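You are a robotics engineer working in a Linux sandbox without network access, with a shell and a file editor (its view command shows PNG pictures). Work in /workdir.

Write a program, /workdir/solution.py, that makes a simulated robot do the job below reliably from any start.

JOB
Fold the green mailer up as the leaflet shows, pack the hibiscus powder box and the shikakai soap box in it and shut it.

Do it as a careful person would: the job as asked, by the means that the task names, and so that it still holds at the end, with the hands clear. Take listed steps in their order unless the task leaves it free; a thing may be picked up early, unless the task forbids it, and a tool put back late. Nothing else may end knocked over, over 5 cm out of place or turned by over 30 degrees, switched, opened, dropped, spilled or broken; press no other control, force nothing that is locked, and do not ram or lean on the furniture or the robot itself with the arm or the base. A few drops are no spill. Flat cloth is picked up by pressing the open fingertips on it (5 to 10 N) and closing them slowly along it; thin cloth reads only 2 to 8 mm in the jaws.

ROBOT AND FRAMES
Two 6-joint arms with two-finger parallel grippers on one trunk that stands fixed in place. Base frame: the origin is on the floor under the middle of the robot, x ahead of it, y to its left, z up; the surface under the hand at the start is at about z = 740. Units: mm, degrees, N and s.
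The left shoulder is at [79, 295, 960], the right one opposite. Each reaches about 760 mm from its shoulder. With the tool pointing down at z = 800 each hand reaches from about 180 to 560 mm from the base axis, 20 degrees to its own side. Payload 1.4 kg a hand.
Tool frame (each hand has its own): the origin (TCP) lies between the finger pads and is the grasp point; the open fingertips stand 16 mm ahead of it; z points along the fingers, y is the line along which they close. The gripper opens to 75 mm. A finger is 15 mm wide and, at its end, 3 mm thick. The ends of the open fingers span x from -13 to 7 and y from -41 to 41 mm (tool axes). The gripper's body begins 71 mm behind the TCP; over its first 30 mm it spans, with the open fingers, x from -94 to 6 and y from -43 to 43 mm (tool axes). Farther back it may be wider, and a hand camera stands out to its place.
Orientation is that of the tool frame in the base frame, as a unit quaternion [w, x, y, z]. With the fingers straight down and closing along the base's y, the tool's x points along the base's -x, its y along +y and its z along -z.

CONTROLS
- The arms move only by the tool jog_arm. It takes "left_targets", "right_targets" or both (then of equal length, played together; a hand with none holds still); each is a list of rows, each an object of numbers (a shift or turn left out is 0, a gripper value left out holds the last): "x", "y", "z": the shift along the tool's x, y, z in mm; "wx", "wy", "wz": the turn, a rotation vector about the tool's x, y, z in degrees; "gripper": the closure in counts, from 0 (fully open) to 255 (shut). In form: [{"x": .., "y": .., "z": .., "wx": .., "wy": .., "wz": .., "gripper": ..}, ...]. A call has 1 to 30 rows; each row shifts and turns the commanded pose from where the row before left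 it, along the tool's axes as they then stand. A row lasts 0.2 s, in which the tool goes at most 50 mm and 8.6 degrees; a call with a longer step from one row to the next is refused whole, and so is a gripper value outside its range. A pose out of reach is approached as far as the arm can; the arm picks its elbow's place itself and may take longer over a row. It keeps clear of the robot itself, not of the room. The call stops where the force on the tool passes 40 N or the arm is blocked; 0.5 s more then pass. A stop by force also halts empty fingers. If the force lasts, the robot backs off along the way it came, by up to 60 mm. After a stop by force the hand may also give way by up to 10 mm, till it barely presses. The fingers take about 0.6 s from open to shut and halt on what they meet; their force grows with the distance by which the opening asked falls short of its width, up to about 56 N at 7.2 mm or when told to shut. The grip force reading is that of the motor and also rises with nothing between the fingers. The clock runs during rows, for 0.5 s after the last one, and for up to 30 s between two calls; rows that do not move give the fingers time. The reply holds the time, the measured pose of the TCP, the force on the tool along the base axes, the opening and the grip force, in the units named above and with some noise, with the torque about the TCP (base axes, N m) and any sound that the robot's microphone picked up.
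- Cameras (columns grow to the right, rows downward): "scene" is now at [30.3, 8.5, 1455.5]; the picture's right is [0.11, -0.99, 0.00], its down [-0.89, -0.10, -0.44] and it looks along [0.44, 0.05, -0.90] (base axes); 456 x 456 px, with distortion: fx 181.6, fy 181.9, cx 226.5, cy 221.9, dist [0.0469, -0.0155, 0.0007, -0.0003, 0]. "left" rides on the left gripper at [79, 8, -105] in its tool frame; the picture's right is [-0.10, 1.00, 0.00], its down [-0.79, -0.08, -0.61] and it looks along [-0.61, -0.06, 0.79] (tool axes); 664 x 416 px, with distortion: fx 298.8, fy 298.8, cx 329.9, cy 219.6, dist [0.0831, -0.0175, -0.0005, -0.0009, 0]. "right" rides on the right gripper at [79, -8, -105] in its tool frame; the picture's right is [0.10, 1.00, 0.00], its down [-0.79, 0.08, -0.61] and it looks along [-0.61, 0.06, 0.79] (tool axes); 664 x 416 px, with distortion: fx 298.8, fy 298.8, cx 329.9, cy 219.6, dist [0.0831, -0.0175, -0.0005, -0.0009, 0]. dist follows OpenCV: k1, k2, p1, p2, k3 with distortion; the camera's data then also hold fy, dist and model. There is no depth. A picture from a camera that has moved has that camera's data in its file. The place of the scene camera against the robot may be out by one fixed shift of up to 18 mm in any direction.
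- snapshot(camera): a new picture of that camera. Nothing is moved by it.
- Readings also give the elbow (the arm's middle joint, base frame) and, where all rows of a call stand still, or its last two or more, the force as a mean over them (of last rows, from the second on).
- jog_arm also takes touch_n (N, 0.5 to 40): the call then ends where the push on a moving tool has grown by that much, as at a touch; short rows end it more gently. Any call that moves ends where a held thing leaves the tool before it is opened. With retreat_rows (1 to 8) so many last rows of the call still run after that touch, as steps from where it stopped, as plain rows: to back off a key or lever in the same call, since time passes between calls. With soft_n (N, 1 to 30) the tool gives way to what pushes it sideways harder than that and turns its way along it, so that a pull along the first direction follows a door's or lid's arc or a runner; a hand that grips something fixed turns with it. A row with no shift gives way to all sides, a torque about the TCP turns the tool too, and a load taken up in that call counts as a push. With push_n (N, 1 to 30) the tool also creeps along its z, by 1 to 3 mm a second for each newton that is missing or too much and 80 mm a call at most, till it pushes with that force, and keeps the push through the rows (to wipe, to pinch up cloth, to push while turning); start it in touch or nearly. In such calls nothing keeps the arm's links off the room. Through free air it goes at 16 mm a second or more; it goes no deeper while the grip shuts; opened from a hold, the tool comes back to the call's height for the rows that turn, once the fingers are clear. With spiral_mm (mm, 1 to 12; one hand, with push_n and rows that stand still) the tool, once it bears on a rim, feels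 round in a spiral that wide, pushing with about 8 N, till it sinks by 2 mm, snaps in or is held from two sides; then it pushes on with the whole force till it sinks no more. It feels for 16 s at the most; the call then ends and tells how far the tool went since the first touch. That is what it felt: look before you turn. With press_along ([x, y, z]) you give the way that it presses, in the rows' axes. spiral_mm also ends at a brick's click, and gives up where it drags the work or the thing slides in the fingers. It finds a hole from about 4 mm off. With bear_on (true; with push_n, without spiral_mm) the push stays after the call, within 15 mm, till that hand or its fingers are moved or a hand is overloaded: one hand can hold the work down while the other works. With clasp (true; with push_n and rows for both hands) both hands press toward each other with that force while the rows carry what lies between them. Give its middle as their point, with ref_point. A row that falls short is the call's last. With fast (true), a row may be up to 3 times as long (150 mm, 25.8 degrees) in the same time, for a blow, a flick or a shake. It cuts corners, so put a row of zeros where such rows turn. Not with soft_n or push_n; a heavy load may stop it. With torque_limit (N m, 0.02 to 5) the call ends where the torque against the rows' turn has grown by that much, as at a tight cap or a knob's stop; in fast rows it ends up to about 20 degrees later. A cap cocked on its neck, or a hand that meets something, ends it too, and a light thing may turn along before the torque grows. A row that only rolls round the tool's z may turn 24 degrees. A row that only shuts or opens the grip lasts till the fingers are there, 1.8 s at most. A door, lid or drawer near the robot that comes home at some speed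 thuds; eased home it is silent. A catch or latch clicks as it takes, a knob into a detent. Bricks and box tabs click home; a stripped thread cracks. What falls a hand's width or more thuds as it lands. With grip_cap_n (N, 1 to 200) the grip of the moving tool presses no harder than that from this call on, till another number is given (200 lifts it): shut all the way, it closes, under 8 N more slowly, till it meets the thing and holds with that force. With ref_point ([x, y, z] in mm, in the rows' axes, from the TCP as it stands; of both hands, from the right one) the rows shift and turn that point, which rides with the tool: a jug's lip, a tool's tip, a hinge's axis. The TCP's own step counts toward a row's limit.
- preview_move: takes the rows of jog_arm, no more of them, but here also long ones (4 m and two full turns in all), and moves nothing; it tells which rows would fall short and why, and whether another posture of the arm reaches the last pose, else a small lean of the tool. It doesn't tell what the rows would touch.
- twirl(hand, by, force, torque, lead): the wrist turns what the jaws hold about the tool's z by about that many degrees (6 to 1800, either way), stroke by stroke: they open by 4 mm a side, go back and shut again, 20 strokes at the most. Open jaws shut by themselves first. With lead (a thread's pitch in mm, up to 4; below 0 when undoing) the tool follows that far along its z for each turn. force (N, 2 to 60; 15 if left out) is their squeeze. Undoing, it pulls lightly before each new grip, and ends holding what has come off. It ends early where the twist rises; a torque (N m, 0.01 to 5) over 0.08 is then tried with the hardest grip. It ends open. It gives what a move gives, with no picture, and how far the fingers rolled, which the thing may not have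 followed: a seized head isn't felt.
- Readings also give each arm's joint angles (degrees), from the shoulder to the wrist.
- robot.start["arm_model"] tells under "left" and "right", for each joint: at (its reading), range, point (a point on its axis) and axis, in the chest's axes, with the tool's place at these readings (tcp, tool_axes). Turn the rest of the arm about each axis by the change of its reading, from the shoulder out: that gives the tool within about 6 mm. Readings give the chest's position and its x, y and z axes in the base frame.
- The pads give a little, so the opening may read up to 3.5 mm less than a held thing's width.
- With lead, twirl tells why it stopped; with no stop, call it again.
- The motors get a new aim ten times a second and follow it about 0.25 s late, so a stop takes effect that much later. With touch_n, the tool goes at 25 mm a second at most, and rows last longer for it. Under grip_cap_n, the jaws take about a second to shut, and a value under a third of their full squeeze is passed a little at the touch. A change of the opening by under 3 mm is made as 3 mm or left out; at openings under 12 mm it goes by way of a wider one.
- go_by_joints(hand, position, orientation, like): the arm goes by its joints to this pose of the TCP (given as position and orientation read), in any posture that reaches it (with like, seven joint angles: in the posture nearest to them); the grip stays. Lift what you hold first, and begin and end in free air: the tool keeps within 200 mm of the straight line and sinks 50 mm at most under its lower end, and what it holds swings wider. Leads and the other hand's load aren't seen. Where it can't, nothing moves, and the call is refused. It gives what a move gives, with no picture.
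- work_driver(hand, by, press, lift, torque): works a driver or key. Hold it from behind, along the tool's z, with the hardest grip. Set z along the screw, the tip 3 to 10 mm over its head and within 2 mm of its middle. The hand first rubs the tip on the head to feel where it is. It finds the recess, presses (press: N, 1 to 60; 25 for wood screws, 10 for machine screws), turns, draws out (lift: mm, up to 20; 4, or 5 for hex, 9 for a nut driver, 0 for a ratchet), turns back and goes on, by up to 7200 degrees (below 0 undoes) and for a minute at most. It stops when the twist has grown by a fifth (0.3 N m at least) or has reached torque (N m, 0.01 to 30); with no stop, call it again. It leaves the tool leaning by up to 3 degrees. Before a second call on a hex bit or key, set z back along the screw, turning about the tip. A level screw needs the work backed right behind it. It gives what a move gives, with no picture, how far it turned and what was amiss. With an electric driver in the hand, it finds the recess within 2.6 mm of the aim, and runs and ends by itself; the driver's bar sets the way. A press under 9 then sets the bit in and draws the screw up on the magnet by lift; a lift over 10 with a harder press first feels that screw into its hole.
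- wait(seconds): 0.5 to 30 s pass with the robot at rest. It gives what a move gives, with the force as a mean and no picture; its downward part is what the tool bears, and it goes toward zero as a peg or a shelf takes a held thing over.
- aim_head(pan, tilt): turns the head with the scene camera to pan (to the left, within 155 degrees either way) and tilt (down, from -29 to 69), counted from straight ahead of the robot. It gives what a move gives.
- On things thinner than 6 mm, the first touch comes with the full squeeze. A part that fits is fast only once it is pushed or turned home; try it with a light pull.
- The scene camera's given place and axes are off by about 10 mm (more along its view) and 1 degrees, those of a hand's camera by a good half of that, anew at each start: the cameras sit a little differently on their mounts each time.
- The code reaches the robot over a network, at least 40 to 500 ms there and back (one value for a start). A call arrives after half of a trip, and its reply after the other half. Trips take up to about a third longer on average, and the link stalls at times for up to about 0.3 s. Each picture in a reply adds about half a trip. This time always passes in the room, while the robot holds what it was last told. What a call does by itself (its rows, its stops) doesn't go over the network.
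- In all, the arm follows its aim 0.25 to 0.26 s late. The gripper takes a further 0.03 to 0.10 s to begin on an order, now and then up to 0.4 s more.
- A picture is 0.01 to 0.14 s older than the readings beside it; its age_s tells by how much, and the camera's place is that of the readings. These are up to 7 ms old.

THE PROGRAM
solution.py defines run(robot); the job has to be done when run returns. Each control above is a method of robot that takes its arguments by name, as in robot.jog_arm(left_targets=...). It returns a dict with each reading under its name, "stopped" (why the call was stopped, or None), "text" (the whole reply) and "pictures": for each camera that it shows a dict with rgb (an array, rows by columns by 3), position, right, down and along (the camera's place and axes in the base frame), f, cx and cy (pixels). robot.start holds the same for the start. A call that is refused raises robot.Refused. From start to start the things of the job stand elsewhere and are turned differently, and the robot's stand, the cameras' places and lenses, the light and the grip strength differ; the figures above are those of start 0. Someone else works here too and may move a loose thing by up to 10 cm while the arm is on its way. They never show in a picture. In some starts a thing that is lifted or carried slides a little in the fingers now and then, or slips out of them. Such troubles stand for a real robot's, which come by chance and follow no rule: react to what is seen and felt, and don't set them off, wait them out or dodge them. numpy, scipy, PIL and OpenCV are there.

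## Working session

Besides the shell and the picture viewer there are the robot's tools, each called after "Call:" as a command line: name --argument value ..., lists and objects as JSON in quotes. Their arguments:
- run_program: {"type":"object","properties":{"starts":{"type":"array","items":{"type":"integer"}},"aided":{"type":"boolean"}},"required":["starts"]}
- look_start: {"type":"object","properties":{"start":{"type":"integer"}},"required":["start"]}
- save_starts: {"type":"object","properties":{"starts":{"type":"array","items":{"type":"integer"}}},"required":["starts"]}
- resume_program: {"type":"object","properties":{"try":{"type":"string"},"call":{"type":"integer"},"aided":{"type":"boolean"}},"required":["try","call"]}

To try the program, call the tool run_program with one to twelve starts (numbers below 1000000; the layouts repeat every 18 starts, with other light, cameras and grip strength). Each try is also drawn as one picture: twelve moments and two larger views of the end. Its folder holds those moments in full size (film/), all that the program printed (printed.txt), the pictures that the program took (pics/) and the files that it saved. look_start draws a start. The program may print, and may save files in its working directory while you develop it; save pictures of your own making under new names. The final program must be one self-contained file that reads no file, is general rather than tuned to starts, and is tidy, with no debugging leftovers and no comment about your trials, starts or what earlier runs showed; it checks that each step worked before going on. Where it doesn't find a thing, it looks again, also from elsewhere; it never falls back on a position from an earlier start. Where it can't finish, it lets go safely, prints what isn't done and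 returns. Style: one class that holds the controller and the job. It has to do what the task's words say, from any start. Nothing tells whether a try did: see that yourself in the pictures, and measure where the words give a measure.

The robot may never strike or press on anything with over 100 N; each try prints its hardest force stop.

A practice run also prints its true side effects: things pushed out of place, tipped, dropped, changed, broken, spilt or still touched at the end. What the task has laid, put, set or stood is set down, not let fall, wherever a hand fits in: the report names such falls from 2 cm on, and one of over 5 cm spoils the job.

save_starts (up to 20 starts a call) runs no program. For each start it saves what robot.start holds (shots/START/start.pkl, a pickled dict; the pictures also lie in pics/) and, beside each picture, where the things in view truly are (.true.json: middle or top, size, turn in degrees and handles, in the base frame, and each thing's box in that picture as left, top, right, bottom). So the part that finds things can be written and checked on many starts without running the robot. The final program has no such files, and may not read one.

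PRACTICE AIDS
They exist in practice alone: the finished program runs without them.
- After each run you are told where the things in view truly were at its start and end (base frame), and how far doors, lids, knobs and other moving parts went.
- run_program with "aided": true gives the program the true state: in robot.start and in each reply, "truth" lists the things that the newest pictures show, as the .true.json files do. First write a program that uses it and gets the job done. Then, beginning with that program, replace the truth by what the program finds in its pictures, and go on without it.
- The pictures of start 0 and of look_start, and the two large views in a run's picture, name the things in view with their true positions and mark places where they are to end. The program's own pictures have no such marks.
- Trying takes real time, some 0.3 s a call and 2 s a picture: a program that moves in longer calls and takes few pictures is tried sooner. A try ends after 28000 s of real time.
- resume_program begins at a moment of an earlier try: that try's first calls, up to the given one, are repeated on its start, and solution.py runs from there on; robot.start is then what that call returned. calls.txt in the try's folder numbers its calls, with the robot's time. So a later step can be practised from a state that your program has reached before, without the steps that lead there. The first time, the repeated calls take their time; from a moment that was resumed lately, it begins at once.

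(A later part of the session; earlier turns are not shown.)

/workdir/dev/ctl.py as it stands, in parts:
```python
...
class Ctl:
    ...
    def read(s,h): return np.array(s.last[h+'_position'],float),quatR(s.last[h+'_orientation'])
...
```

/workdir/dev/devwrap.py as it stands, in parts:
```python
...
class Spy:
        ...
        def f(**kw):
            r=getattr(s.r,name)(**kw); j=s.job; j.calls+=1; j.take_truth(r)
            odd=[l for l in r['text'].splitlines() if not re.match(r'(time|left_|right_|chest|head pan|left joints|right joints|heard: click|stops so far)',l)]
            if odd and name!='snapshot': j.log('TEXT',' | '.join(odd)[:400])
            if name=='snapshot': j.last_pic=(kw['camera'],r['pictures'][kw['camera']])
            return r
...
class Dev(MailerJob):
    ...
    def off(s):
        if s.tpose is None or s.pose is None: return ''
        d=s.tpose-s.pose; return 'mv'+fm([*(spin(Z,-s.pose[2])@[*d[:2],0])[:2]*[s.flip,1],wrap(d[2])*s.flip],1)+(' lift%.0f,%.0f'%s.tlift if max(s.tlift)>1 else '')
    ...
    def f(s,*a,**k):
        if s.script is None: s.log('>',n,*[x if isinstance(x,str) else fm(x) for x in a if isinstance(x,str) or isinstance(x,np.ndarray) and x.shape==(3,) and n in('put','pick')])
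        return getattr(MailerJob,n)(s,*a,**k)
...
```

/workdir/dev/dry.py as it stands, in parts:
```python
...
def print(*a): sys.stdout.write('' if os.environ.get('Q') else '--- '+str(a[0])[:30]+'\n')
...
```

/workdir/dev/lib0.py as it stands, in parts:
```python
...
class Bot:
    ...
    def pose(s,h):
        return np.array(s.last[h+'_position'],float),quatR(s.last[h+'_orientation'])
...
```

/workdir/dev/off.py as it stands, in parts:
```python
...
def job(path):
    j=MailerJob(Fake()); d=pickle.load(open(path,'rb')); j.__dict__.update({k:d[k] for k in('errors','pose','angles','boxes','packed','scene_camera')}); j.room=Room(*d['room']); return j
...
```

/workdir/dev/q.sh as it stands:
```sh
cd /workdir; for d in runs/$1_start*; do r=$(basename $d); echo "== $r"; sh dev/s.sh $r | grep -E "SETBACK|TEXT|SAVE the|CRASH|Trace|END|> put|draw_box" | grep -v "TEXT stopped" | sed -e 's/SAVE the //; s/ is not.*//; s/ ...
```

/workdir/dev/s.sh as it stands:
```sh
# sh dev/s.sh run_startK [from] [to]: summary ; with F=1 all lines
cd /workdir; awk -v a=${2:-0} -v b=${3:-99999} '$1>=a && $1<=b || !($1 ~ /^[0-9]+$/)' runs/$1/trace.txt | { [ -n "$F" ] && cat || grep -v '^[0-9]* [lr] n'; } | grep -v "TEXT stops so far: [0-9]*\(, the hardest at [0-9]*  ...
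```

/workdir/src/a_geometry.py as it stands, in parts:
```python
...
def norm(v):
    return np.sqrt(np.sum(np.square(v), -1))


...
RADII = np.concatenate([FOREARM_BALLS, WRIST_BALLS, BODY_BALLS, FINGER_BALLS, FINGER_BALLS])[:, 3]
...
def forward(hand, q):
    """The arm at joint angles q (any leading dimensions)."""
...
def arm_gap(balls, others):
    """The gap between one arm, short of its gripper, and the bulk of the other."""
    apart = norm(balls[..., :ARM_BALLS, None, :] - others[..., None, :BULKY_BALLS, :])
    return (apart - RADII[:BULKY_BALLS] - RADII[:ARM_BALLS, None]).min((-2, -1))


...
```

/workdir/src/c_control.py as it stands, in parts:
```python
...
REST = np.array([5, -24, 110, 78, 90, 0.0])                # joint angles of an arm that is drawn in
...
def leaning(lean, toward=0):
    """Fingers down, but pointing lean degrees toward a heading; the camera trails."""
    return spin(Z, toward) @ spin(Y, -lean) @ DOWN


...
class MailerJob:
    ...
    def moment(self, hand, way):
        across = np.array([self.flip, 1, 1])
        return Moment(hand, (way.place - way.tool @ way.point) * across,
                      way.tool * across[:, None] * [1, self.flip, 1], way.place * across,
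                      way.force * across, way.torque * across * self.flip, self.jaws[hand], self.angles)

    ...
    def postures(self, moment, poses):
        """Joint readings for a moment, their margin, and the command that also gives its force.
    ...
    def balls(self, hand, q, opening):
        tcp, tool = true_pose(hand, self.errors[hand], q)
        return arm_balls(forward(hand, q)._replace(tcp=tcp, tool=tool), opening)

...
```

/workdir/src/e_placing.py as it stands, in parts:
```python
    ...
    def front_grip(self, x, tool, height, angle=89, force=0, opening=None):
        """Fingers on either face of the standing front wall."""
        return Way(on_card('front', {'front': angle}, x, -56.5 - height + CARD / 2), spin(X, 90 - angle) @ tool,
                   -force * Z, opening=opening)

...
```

```bash
cd /workdir; sh dev/q.sh 096 | cut -c1-1100
```

```text
== 096_start101
40 front wall;54 > put right shikakai 700,-180,20;85 > put right shikakai 700,-240,-20;165 lid;185 SETBACK stopped in row 2 (right hand): the arm was blocked (hand on something outside);194 back wall;208 > put left hibiscus 640,220,0;267 right ears;318 left ears;370 right side;465 left side;536 SETBACK the side wall;587 hibiscus;629 shikakai;648 > put right shikakai 540,120,20;681 right wing;741 left wing;786 lid;874 END real1533;
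== 096_start113
40 front wall;53 > put left hibiscus 520,120,60;70 > put right shikakai 620,-120,40;201 > put right hibiscus 260,-440,-100;288 TEXT right hand out of reach, approached as far as the arm can: row 1 (row 1: the arm can't take that pose;312 lid;327 > put right shikakai 660,-120,20;376 back wall;391 > put right hibiscus 260,-460,-80;461 right ears;471 SETBACK there is no place to look from;528 left ears;535 SETBACK the hibiscus was moved;556 > put right hibiscus 560,-200,20;611 right side;702 left side;787 hibiscus;832 shikakai;848 > put right shikakai 620,-120,20;882 right wing;942 left wing;1003 lid;1090 END real1701;
== 096_start115
40 front wall;44 > draw_box hibiscus;67 > put right hibiscus 620,-140,40;85 > put left shikakai 580,200,40;192 lid;233 back wall;247 > put right hibiscus 320,-420,-40;282 > put right hibiscus 420,-360,0;325 right ears;339 > put left shikakai 600,140,-40;397 left ears;451 right side;463 > put right hibiscus 320,-400,-40;558 left side;642 hibiscus;671 shikakai;699 right wing;758 left wing;820 lid;910 END real1553;
== 096_start30
40 front wall;53 > put right shikakai 580,80,20;93 SETBACK stopped in row 7 (right hand): the force on the tool passed its limit at 40 N ;235 lid;276 back wall;290 > put left shikakai 560,180,40;298 TEXT left hand out of reach, approached as far as the arm can: row 17 (row 17: the arm would meet the othe;298 SETBACK a move fell short;299 TEXT left hand out of reach, approached as far as the arm can: row 8 (row 8: the arm would meet the other ;299 SETBACK a move fell short;300 TEXT left hand out of reach, approached as far as the arm can: row 8 (row 8: the arm would meet the other ;300 SETBACK a move fell short;301 TEXT left hand out of reach, approached as far as the arm can: row 8 (row 8: the arm would meet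 the other ;301 SETBACK a move fell short;312 TEXT left hand out of reach, approached as far as the arm can: row 17 (row 17: the arm would meet the othe;312 SETBACK a move fell short;313 TEXT left hand out of reach, approached as far as the arm can: row 8 (row 8: the arm would meet the other ;313 SETBACK a move fell short;314 TEXT left hand out of reach, approached as far as the a
== 096_start33
40 front wall;53 > put left shikakai 540,240,60;216 lid;258 back wall;263 > draw_box hibiscus;283 > put left hibiscus 680,80,-20;343 right ears;357 > put left shikakai 620,-20,-40;415 left ears;468 right side;562 left side;646 hibiscus;664 > put left hibiscus 260,-240,-80;698 shikakai;717 > put left shikakai 620,120,-40;753 right wing;815 left wing;875 lid;965 END real1532;
== 096_start34
40 front wall;53 > put left hibiscus 600,100,-40;222 lid;264 back wall;331 right ears;390 left ears;445 right side;521 SETBACK stopped in row 5 (left hand): the force on the tool passed its limit at 40 N ;579 left side;666 hibiscus;708 shikakai;724 > put left shikakai 500,200,-40;758 right wing;815 left wing;870 lid;961 END real1656;
== 096_start35
40 front wall;100 lid;129 back wall;143 > put left hibiscus 620,240,0;160 > put left shikakai 520,320,-20;221 right ears;274 left ears;327 right side;419 left side;514 SETBACK stopped in row 8 (left hand): the held thing left the tool;563 hibiscus;607 shikakai;636 right wing;682 left wing;720 SETBACK stopped in row 2 (left hand): the held thing left the tool;758 SETBACK stopped in row 12 (left hand): the held thing left the tool;793 SETBACK stopped in row 12 (left hand): the held thing left the tool;807 lid;889 SETBACK stopped in row 1 (left hand): the held thing left the tool;933 END real1753;
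== 096_start54
40 front wall;145 lid;158 > put left hibiscus 520,320,-20;183 SETBACK stopped in row 2 (right hand): the arm was blocked (hand on something outside);191 back wall;206 > put left shikakai 640,300,40;275 right ears;328 left ears;367 right side;451 left side;537 hibiscus;584 shikakai;616 right wing;677 left wing;724 lid;814 END real1435;
== 096_start56
40 front wall;53 > put left shikakai 520,320,-20;142 lid;171 SETBACK stopped in row 4 (left hand): the force on the tool passed its limit at 40 N ;207 back wall;221 > put left hibiscus 620,260,0;291 right ears;342 left ears;394 right side;486 left side;571 hibiscus;617 shikakai;648 right wing;695 left wing;755 lid;830 SETBACK stopped in row 7 (left hand): the held thing left the tool;846 END real1446;
== 096_start64
51 front wall;64 > put left hibiscus 560,320,0;118 lid;164 back wall;176 > put left shikakai 420,320,0;233 right ears;283 left ears;337 right side;409 SETBACK the side wall;467 left side;551 hibiscus;579 SETBACK the fingers came down on the hibiscus;616 shikakai;645 right wing;707 left wing;767 lid;856 END real1511;
== 096_start75
40 front wall;54 > put right hibiscus 700,-160,20;114 > put left shikakai 580,220,20;170 lid;198 SETBACK stopped in row 26 (right hand): the arm was blocked (hand on something outside);234 back wall;283 right ears;331 left ears;382 right side;455 SETBACK the side wall;512 left side;599 hibiscus;630 > put right hibiscus 260,-240,80;668 shikakai;700 right wing;761 left wing;820 lid;911 END real1550;
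== 096_start98
40 front wall;56 > put left shikakai 540,240,60;134 > put left shikakai 560,220,40;178 lid;221 back wall;236 > put left hibiscus 680,80,-20;293 right ears;408 left ears;510 right side;583 SETBACK the side wall;631 left side;711 hibiscus;730 > put left hibiscus 260,-240,-80;765 shikakai;796 right wing;856 left wing;916 lid;1006 END real1709;
```

```bash
cd /workdir; F=1 W=330 sh dev/s.sh 096_start30 288 304 | cut -c1-330; F=1 W=200 sh dev/s.sh 096_start30 86 96 | cut -c1-200;  sh dev/s.sh 096_start30 304 | grep -v TEXT | head -30 | cut -c1-100
```

```text
288 l n3 g143,305,11 e0,-0,1 F-2,2,2 op74.9/0 mv5.7,6.6,0.2   
289 l n7 g143,305,11 e1,0,-1 F-1,0,-0 op47.9/15 mv5.7,6.6,0.2   
290 l n4 g143,305,60 e-4,-0,-11 F2,-1,-1 op47.9/15 mv5.7,6.6,0.2   
290 > put left shikakai soap box 560,180,40
291 l n5 g87,392,60 e-4,-3,-8 F2,-0,-1 op47.9/14 mv5.7,6.6,0.2   
292 l n3 g87,392,35 e-1,-2,-0 F-3,1,-0 op47.9/15 mv5.7,6.6,0.2   
293 l n1 g87,392,35 e-2,1,-1 F-1,0,-0 op47.9/14 mv5.7,6.6,0.2   
294 l n1 g87,392,35 e0,0,-1 F-6,1,-0 op47.9/14 mv5.7,6.6,0.2   
295 l n5 g87,392,8 e1,1,2 F1,-1,0 op47.9/15 mv5.7,6.6,0.2   
296 l n8 g87,392,65 e0,0,-5 F1,-0,-1 op54.9/0 mv5.7,6.6,0.2   
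297 l n15 fly 237,285,1036 e1 mv5.7,6.6,0.2   
297 COURSE 337,-154,-21 -> 360,-100,-105 cost 102 togo 209
297 > carry
298 TEXT left hand out of reach, approached as far as the arm can: row 17 (row 17: the arm would meet the other arm; short by 20.0 mm and 1.0 degrees)
298 SETBACK a move fell short
298 l n21 fly 372,-177,913 e0 mv5.7,6.6,0.2   
298 > recover
299 TEXT left hand out of reach, approached as far as the arm can: row 8 (row 8: the arm would meet the other arm; short by 10.0 mm and 0.0 degrees)
299 SETBACK a move fell short
299 l n13 fly 372,-177,909 e0 mv5.7,6.6,0.2   
300 TEXT left hand out of reach, approached as far as the arm can: row 8 (row 8: the arm would meet the other arm; short by 9.0 mm and 0.0 degrees)
300 SETBACK a move fell short
300 l n13 fly 373,-178,911 e0 mv5.7,6.6,0.2   
301 TEXT left hand out of reach, approached as far as the arm can: row 8 (row 8: the arm would meet the other arm; short by 10.0 mm and 0.0 degrees)
301 SETBACK a move fell short
301 l n13 fly 372,-178,910 e0 mv5.7,6.6,0.2   
302 l n17 fly 236,284,1032 e3 mv5.7,6.6,0.2   
86 r n11 fly 238,-284,1038 e4 mv-5.3,-56.6,18.2   
87 GLANCE 254,-154,-69 mv-0.4,10.0,0.4
87 COURSE 254,-154,-69 -> 360,-60,8 cost 0 togo 86
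87 > drag
88 r n10 g194,-0,56 e0,1,3 F-2,-1,-0 op0.0/39 mv-0.4,10.0,0.4   
90 r n2 g194,-0,10 e-0,2,2 F0,-1,2 op0.0/39 mv-0.4,10.0,0.4   
91 r n1 g194,-0,10 e0,-0,-1 F-1,-0,2 op0.0/38 mv-0.4,10.0,0.4   
92 r n4 g194,-0,1 e-1,-0,2 F-5,-3,12 op0.0/38 mv-0.4,10.0,0.4   
93 TEXT stopped in row 7 (right hand): the force on the tool passed its limit at 40 N (the readings are from after the stop); the commanded pose is now the measured one
93 SETBACK stopped in row 7 (right hand): the force on the tool passed its limit at 40 N (the readings are from after the stop); the commanded pose is now the measured one
93 r n12 fly 330,-334,762 e0 mv3.3,13.9,0.4   stopped in row 7 (right hand): the force on the tool passed its limit at 40 N (the readings are from after the stop); the commanded pose is now the measur
93 > recover
94 r n13 fly 323,-332,815 e7 mv3.3,13.9,0.4   
95 r n9 fly 236,-289,1029 e7 mv3.3,13.9,0.4   
309 LOOK 0.92 11s 338,-153,-21 mv6.0,5.1,-0.0 f=87 feR=-8 feL=0/-8 wL=14
310 COURSE 338,-153,-21 -> 360,-100,-105 cost 102 togo 209
310 > carry
312 SETBACK a move fell short
312 > recover
313 SETBACK a move fell short
314 SETBACK a move fell short
315 SETBACK a move fell short
322 LOOK 0.88 6s 337,-152,-21 mv6.5,4.6,-0.0 f=86 feR=-8 feL=0/-8 wL=15
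323 COURSE 337,-152,-21 -> 360,-100,-105 cost 102 togo 209
323 > carry
325 SETBACK a move fell short
325 > recover
326 SETBACK a move fell short
327 SETBACK a move fell short
328 SETBACK a move fell short
335 LOOK 0.88 4s 338,-152,-21 mv6.1,4.9,-0.0 f=87 feR=-8 feL=-8 wL=14
336 COURSE 338,-152,-21 -> 360,-100,-105 cost 102 togo 209
336 > carry
338 SETBACK a move fell short
338 > recover
339 SETBACK a move fell short
340 SETBACK a move fell short
341 SETBACK a move fell short
348 LOOK 0.93 4s 338,-153,-21 mv5.1,5.1,0.1 f=87 feR=-8 feL=-8 wL=14
349 COURSE 338,-153,-21 -> 360,-100,-105 cost 102 togo 209
349 > carry
352 SETBACK a move fell short
352 > recover
353 SETBACK a move fell short
```

```bash
cd /workdir; cat > /tmp/z3.py <<'EOF'
exec(open('/workdir/dev/off.py').read())
import os
print([f for f in os.listdir('/workdir/runs/096_start30') if f.startswith('state')])
j=job('/workdir/runs/096_start30/state_276.pkl'); j.pose=np.array([337,-154,-21.])
rest=j.balls('right',REST[None],0)
for toward,lean,x in product((0,180),(0,20,38,-20),(28,-28)):
    tool=leaning(lean,toward); out=[]
    for h in (110,36):
        m=j.moment('left',j.front_grip(x,tool,h)); q,mg,_=j.postures(m,j.pose[None]); b=j.balls('left',q,32)
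        d=norm(b[0][:,None]-rest[0][None])-RADII-RADII[:,None]; i=np.unravel_index(d.argmin(),d.shape)
        out.append('tcp %s mg %.0f gap %.0f %s armgap %.0f'%(forward('left',q).tcp[0].round(),mg[0],d.min(),tuple(map(int,i)),min(arm_gap(b,rest)[0],arm_gap(rest,b)[0])))
    if mg[0]>0: print(toward,lean,x,*out)
EOF
python3 /tmp/z3.py; grep -h "would meet" runs/0[89]*/trace.txt | cut -c1-140 | grep -v "row 8\|row 17" | head; grep -l "would meet" runs/*/trace.txt; sed -n 1,60p src/d_looking.py
```

```text
['state_276.pkl', 'state_235.pkl', 'state_250.pkl', 'state_197.pkl', 'state_40.pkl']
0 20 -28 tcp [ 287. -200.  872.] mg -3 gap -11 (9, 33) armgap 10 tcp [ 290. -206.  800.] mg 5 gap 27 (9, 26) armgap 47
0 38 28 tcp [ 336. -225.  876.] mg 8 gap -13 (9, 33) armgap 7 tcp [ 337. -225.  801.] mg 15 gap 26 (9, 26) armgap 72
0 38 -28 tcp [ 284. -205.  875.] mg 25 gap -7 (9, 31) armgap 0 tcp [ 285. -206.  801.] mg 32 gap 14 (9, 24) armgap 70
135 TEXT right hand out of reach, approached as far as the arm can: row 7 (row 7: the arm would meet the robot's body; short by 4.0 mm and 1
1236 TEXT right hand out of reach, approached as far as the arm can: row 9 (row 9: the arm would meet the other arm; short by 25.0 mm and 0.
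51 TEXT left hand out of reach, approached as far as the arm can: row 3 (row 3: the arm would meet the robot's body; short by 9.0 mm and 0.0
846 TEXT right hand out of reach, approached as far as the arm can: row 6 (row 6: the arm would meet the other arm; short by 5.0 mm and 1.0 
713 TEXT left hand out of reach, approached as far as the arm can: row 5 (row 5: the arm would meet the other arm; short by 3.0 mm and 0.0 d
325 TEXT left hand out of reach, approached as far as the arm can: row 21 (row 21: the arm would meet the other arm; short by 11.0 mm and 3.
352 TEXT left hand out of reach, approached as far as the arm can: row 3 (row 3: the arm would meet the other arm; short by 6.0 mm and 4.0 d
365 TEXT left hand out of reach, approached as far as the arm can: row 7 (row 7: the arm would meet the other arm; short by 4.0 mm and 0.0 d
379 TEXT left hand out of reach, approached as far as the arm can: row 11 (row 11: the arm would meet the other arm; short by 17.0 mm and 3.
381 TEXT left hand out of reach, approached as far as the arm can: row 9 (row 9: the arm would meet the other arm; short by 10.0 mm and 0.0 
runs/078_start2/trace.txt
runs/080_start13/trace.txt
runs/087_start22/trace.txt
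runs/089_start61/trace.txt
runs/091_start20/trace.txt
runs/091_start29/trace.txt
runs/091_start95/trace.txt
runs/096_start30/trace.txt

    # -------------------------------------------------------------------------------- looking

    def view(self, camera):
        picture = self.robot.snapshot(camera=camera)['pictures'][camera]
        arms = [self.balls(hand, self.joints(hand), self.reading[hand + '_opening']) for hand in SIDE]
        if camera == 'scene':
            given = nearest_rotation(np.transpose([picture[key] for key in ('right', 'down', 'along')]))
            axes, place = self.scene_camera or (given, np.array(picture['position'], float))
        else:
            axes, place = camera_pose(camera, self.errors[camera], self.joints(camera))
        view = make_view(picture, axes, place, arms, self.wood.get(camera, USUAL_WOOD))
        self.wood[camera] = view.wood
        return view

    def viewpoints(self, hand, points, heights, opening, screens=None):
        """Free postures from which the hand's camera sees the points; screens are panels that may hide them.

        Gives the postures, the cameras' axes and places, and the share of the points in sight.
        """
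        count, middle = 4000, points.mean(0)
        leans = self.random.uniform([-40, -45, 0], [40, 10, 0], (count, 3))
        tools = from_vector(leans) @ spin(Z, self.random.uniform(-120, 120, count)) @ DOWN
        tcps = self.random.uniform([-260, -260, heights[0]], [160, 260, heights[1]], (count, 3))
        q, margin = readings_for(hand, self.errors[hand], tcps + np.r_[middle[:2], TABLE], tools)
        q = q[margin > 10]
        axes, places = camera_pose(hand, self.errors[hand], q)
        local = (points - places[:, None]) @ axes
        right, down = np.moveaxis(local[..., :2] / np.maximum(local[..., 2:], 1), -1, 0)
        free = (down < -0.2) | (abs(right) > 0.1 + opening / 250 + 0.8 * (down + 0.2))
        free &= (abs(right) < 0.95) & (down > -0.64) & (down < 0.55) & (local[..., 2] > 130)
        if screens:
            free &= np.transpose([first_panel(point, places - point, screens) < 0 for point in points])
        share = np.mean(free, 1)**(3 if screens else 1)
        best = np.argsort(-share)[:250]
        best = best[self.clearance(hand, q[best], opening) > 28]
        self.require(len(best) > 0, 'there is no place to look from')
        return q[best], axes[best], places[best], share[best]

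    def close_view(self, hand, points, earlier=(), heights=(90, 300), screens=None):
        """A picture of the points from near by, from another side than the earlier views.

        The lid is not looked at edge on, as its cut edge has the colour of the table. Once it is
        down it is looked at from behind, for only then does its free edge stand out against the table.
        """
        q, _, places, share = self.viewpoints(hand, points, heights, 0, screens)
        sight = places - points.mean(0)
        merit = share / np.sqrt(norm(sight)) * np.minimum(1, unit(sight)[:, 2] / 0.7)
        rotation, origin = placed_frames(self.pose, self.angles)['lid']
        merit *= np.minimum(1, 0.6 + 2 * abs(unit(places - rotation @ (190 * Y) - origin) @ rotation[:, 2]))
        if self.angles['lid'] > TUCKED:
            merit *= np.exp(8 * np.minimum(unit(sight) @ spin(Z, self.pose[2])[:, 1], 0.4))
        for view in earlier:
            merit *= np.minimum(1, 0.3 + norm(unit(sight) - unit(view.place - points.mean(0))))
        merit *= 1 - 0.001 * abs(q - self.joints(hand)).max(1)
        self.travel(hand, q[np.argmax(merit)], 0)
        return self.view(hand)

    def card_points(self):
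        return placed(card_samples(self.angles), self.pose)
```

```bash
cd /workdir && ls && wc -l src/*.py && cat dev/main.py && cat dev/b.sh && sh dev/q.sh 096
```

```text
dev
geo.py
pics
runs
shots
solution.py
src
start0
   381 src/a_geometry.py
   407 src/b_vision.py
   463 src/c_control.py
   249 src/d_looking.py
   448 src/e_placing.py
   541 src/f_folding.py
     4 src/g_run.py
  2493 total
def run(robot):
    main(robot)
# sh dev/b.sh [main file]: development build
cd /workdir; cat src/[a-f]_*.py dev/devwrap.py dev/${1:-main}.py > solution.py; python3 -c "import ast;ast.parse(open('solution.py').read())"
== 096_start101
40 front wall;54 > put right shikakai 700,-180,20;85 > put right shikakai 700,-240,-20;165 lid;185 SETBACK stopped in row 2 (right hand): the arm was blocked (hand on something outside);194 back wall;208 > put left hibiscus 640,220,0;267 right ears;318 left ears;370 right side;465 left side;536 SETBACK the side wall;587 hibiscus;629 shikakai;648 > put right shikakai 540,120,20;681 right wing;741 left wing;786 lid;874 END real1533;
== 096_start113
40 front wall;53 > put left hibiscus 520,120,60;70 > put right shikakai 620,-120,40;201 > put right hibiscus 260,-440,-100;288 TEXT right hand out of reach, approached as far as the arm can: row 1 (row 1: the arm can't take that pose;312 lid;327 > put right shikakai 660,-120,20;376 back wall;391 > put right hibiscus 260,-460,-80;461 right ears;471 SETBACK there is no place to look from;528 left ears;535 SETBACK the hibiscus was moved;556 > put right hibiscus 560,-200,20;611 right side;702 left side;787 hibiscus;832 shikakai;848 > put right shikakai 620,-120,20;882 right wing;942 left wing;1003 lid;1090 END real1701;
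== 096_start115
40 front wall;44 > draw_box hibiscus;67 > put right hibiscus 620,-140,40;85 > put left shikakai 580,200,40;192 lid;233 back wall;247 > put right hibiscus 320,-420,-40;282 > put right hibiscus 420,-360,0;325 right ears;339 > put left shikakai 600,140,-40;397 left ears;451 right side;463 > put right hibiscus 320,-400,-40;558 left side;642 hibiscus;671 shikakai;699 right wing;758 left wing;820 lid;910 END real1553;
== 096_start30
40 front wall;53 > put right shikakai 580,80,20;93 SETBACK stopped in row 7 (right hand): the force on the tool passed its limit at 40 N ;235 lid;276 back wall;290 > put left shikakai 560,180,40;298 TEXT left hand out of reach, approached as far as the arm can: row 17 (row 17: the arm would meet the othe;298 SETBACK a move fell short;299 TEXT left hand out of reach, approached as far as the arm can: row 8 (row 8: the arm would meet the other ;299 SETBACK a move fell short;300 TEXT left hand out of reach, approached as far as the arm can: row 8 (row 8: the arm would meet the other ;300 SETBACK a move fell short;301 TEXT left hand out of reach, approached as far as the arm can: row 8 (row 8: the arm would meet the other ;301 SETBACK a move fell short;312 TEXT left hand out of reach, approached as far as the arm can: row 17 (row 17: the arm would meet the othe;312 SETBACK a move fell short;313 TEXT left hand out of reach, approached as far as the arm can: row 8 (row 8: the arm would meet the other ;313 SETBACK a move fell short;314 TEXT left hand out of reach, approached as far as the arm can: row 8 (row 8: the arm would meet the other ;314 SETBACK a move fell short;315 TEXT left hand out of reach, approached as far as the arm can: row 8 (row 8: the arm would meet the other ;315 SETBACK a move fell short;325 TEXT left hand out of reach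, approached as far as the arm can: row 21 (row 21: the arm would meet the othe;325 SETBACK a move fell short;326 TEXT left hand out of reach, approached as far as the arm can: row 8 (row 8: the arm would meet the other ;326 SETBACK a move fell short;327 TEXT left hand out of reach, approached as far as the arm can: row 8 (row 8: the arm would meet the other ;327 SETBACK a move fell short;328 TEXT left hand out of reach, approached as far as the arm can: row 8 (row 8: the arm would meet the other ;328 SETBACK a move fell short;338 TEXT left hand out of reach, approached as far as the arm can: row 17 (row 17: the arm would meet the othe;338 SETBACK a move fell short;339 TEXT left hand out of reach, approached as far as the arm can: row 8 (row 8: the arm would meet the other ;339 SETBACK a move fell short;340 TEXT left hand out of reach, approached as far as the arm can: row 8 (row 8: the arm would meet the other ;340 SETBACK a move fell short;341 TEXT left hand out of reach, approached as far as the arm can: row 8 (row 8: the arm would meet the other ;341 SETBACK a move fell short;352 TEXT left hand out of reach, approached as far as the arm can: row 3 (row 3: the arm would meet the other ;352 SETBACK a move fell short;353 TEXT left hand out of reach, approached as far as the arm can: row 8 (row 8: the arm would meet the other ;353 SETBACK a move fell short;354 TEXT left hand out of reach, approached as far as the arm can: row 8 (row 8: the arm would meet the other ;354 SETBACK a move fell short;355 TEXT left hand out of reach, approached as far as the arm can: row 8 (row 8: the arm would meet the other ;355 SETBACK a move fell short;365 TEXT left hand out of reach, approached as far as the arm can: row 7 (row 7: the arm would meet the other ;367 SETBACK the hand is held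 up by something;369 TEXT left hand out of reach, approached as far as the arm can: row 4 (row 4: joint 4 at its end (1 is at t;369 SETBACK a move fell short;379 TEXT left hand out of reach, approached as far as the arm can: row 11 (row 11: the arm would meet the othe;379 SETBACK a move fell short;380 TEXT left hand out of reach, approached as far as the arm can: row 8 (row 8: the arm would meet the other ;380 SETBACK a move fell short;381 TEXT left hand out of reach, approached as far as the arm can: row 9 (row 9: the arm would meet the other ;381 SETBACK a move fell short;382 TEXT left hand out of reach, approached as far as the arm can: row 8 (row 8: the arm would meet the other ;382 SETBACK a move fell short;392 TEXT left hand out of reach, approached as far as the arm can: row 6 (row 6: the arm would meet the other ;392 SETBACK a move fell short;393 TEXT left hand out of reach, approached as far as the arm can: row 8 (row 8: the arm would meet the other ;393 SETBACK a move fell short;394 TEXT left hand out of reach, approached as far as the arm can: row 8 (row 8: the arm would meet the other ;394 SETBACK a move fell short;395 TEXT left hand out of reach, approached as far as the arm can: row 8 (row 8: the arm would meet the other ;395 SETBACK a move fell short;406 END real647;
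== 096_start33
40 front wall;53 > put left shikakai 540,240,60;216 lid;258 back wall;263 > draw_box hibiscus;283 > put left hibiscus 680,80,-20;343 right ears;357 > put left shikakai 620,-20,-40;415 left ears;468 right side;562 left side;646 hibiscus;664 > put left hibiscus 260,-240,-80;698 shikakai;717 > put left shikakai 620,120,-40;753 right wing;815 left wing;875 lid;965 END real1532;
== 096_start34
40 front wall;53 > put left hibiscus 600,100,-40;222 lid;264 back wall;331 right ears;390 left ears;445 right side;521 SETBACK stopped in row 5 (left hand): the force on the tool passed its limit at 40 N ;579 left side;666 hibiscus;708 shikakai;724 > put left shikakai 500,200,-40;758 right wing;815 left wing;870 lid;961 END real1656;
== 096_start35
40 front wall;100 lid;129 back wall;143 > put left hibiscus 620,240,0;160 > put left shikakai 520,320,-20;221 right ears;274 left ears;327 right side;419 left side;514 SETBACK stopped in row 8 (left hand): the held thing left the tool;563 hibiscus;607 shikakai;636 right wing;682 left wing;720 SETBACK stopped in row 2 (left hand): the held thing left the tool;758 SETBACK stopped in row 12 (left hand): the held thing left the tool;793 SETBACK stopped in row 12 (left hand): the held thing left the tool;807 lid;889 SETBACK stopped in row 1 (left hand): the held thing left the tool;933 END real1753;
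== 096_start54
40 front wall;145 lid;158 > put left hibiscus 520,320,-20;183 SETBACK stopped in row 2 (right hand): the arm was blocked (hand on something outside);191 back wall;206 > put left shikakai 640,300,40;275 right ears;328 left ears;367 right side;451 left side;537 hibiscus;584 shikakai;616 right wing;677 left wing;724 lid;814 END real1435;
== 096_start56
40 front wall;53 > put left shikakai 520,320,-20;142 lid;171 SETBACK stopped in row 4 (left hand): the force on the tool passed its limit at 40 N ;207 back wall;221 > put left hibiscus 620,260,0;291 right ears;342 left ears;394 right side;486 left side;571 hibiscus;617 shikakai;648 right wing;695 left wing;755 lid;830 SETBACK stopped in row 7 (left hand): the held thing left the tool;846 END real1446;
== 096_start64
51 front wall;64 > put left hibiscus 560,320,0;118 lid;164 back wall;176 > put left shikakai 420,320,0;233 right ears;283 left ears;337 right side;409 SETBACK the side wall;467 left side;551 hibiscus;579 SETBACK the fingers came down on the hibiscus;616 shikakai;645 right wing;707 left wing;767 lid;856 END real1511;
== 096_start75
40 front wall;54 > put right hibiscus 700,-160,20;114 > put left shikakai 580,220,20;170 lid;198 SETBACK stopped in row 26 (right hand): the arm was blocked (hand on something outside);234 back wall;283 right ears;331 left ears;382 right side;455 SETBACK the side wall;512 left side;599 hibiscus;630 > put right hibiscus 260,-240,80;668 shikakai;700 right wing;761 left wing;820 lid;911 END real1550;
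== 096_start98
40 front wall;56 > put left shikakai 540,240,60;134 > put left shikakai 560,220,40;178 lid;221 back wall;236 > put left hibiscus 680,80,-20;293 right ears;408 left ears;510 right side;583 SETBACK the side wall;631 left side;711 hibiscus;730 > put left hibiscus 260,-240,-80;765 shikakai;796 right wing;856 left wing;916 lid;1006 END real1709;
```

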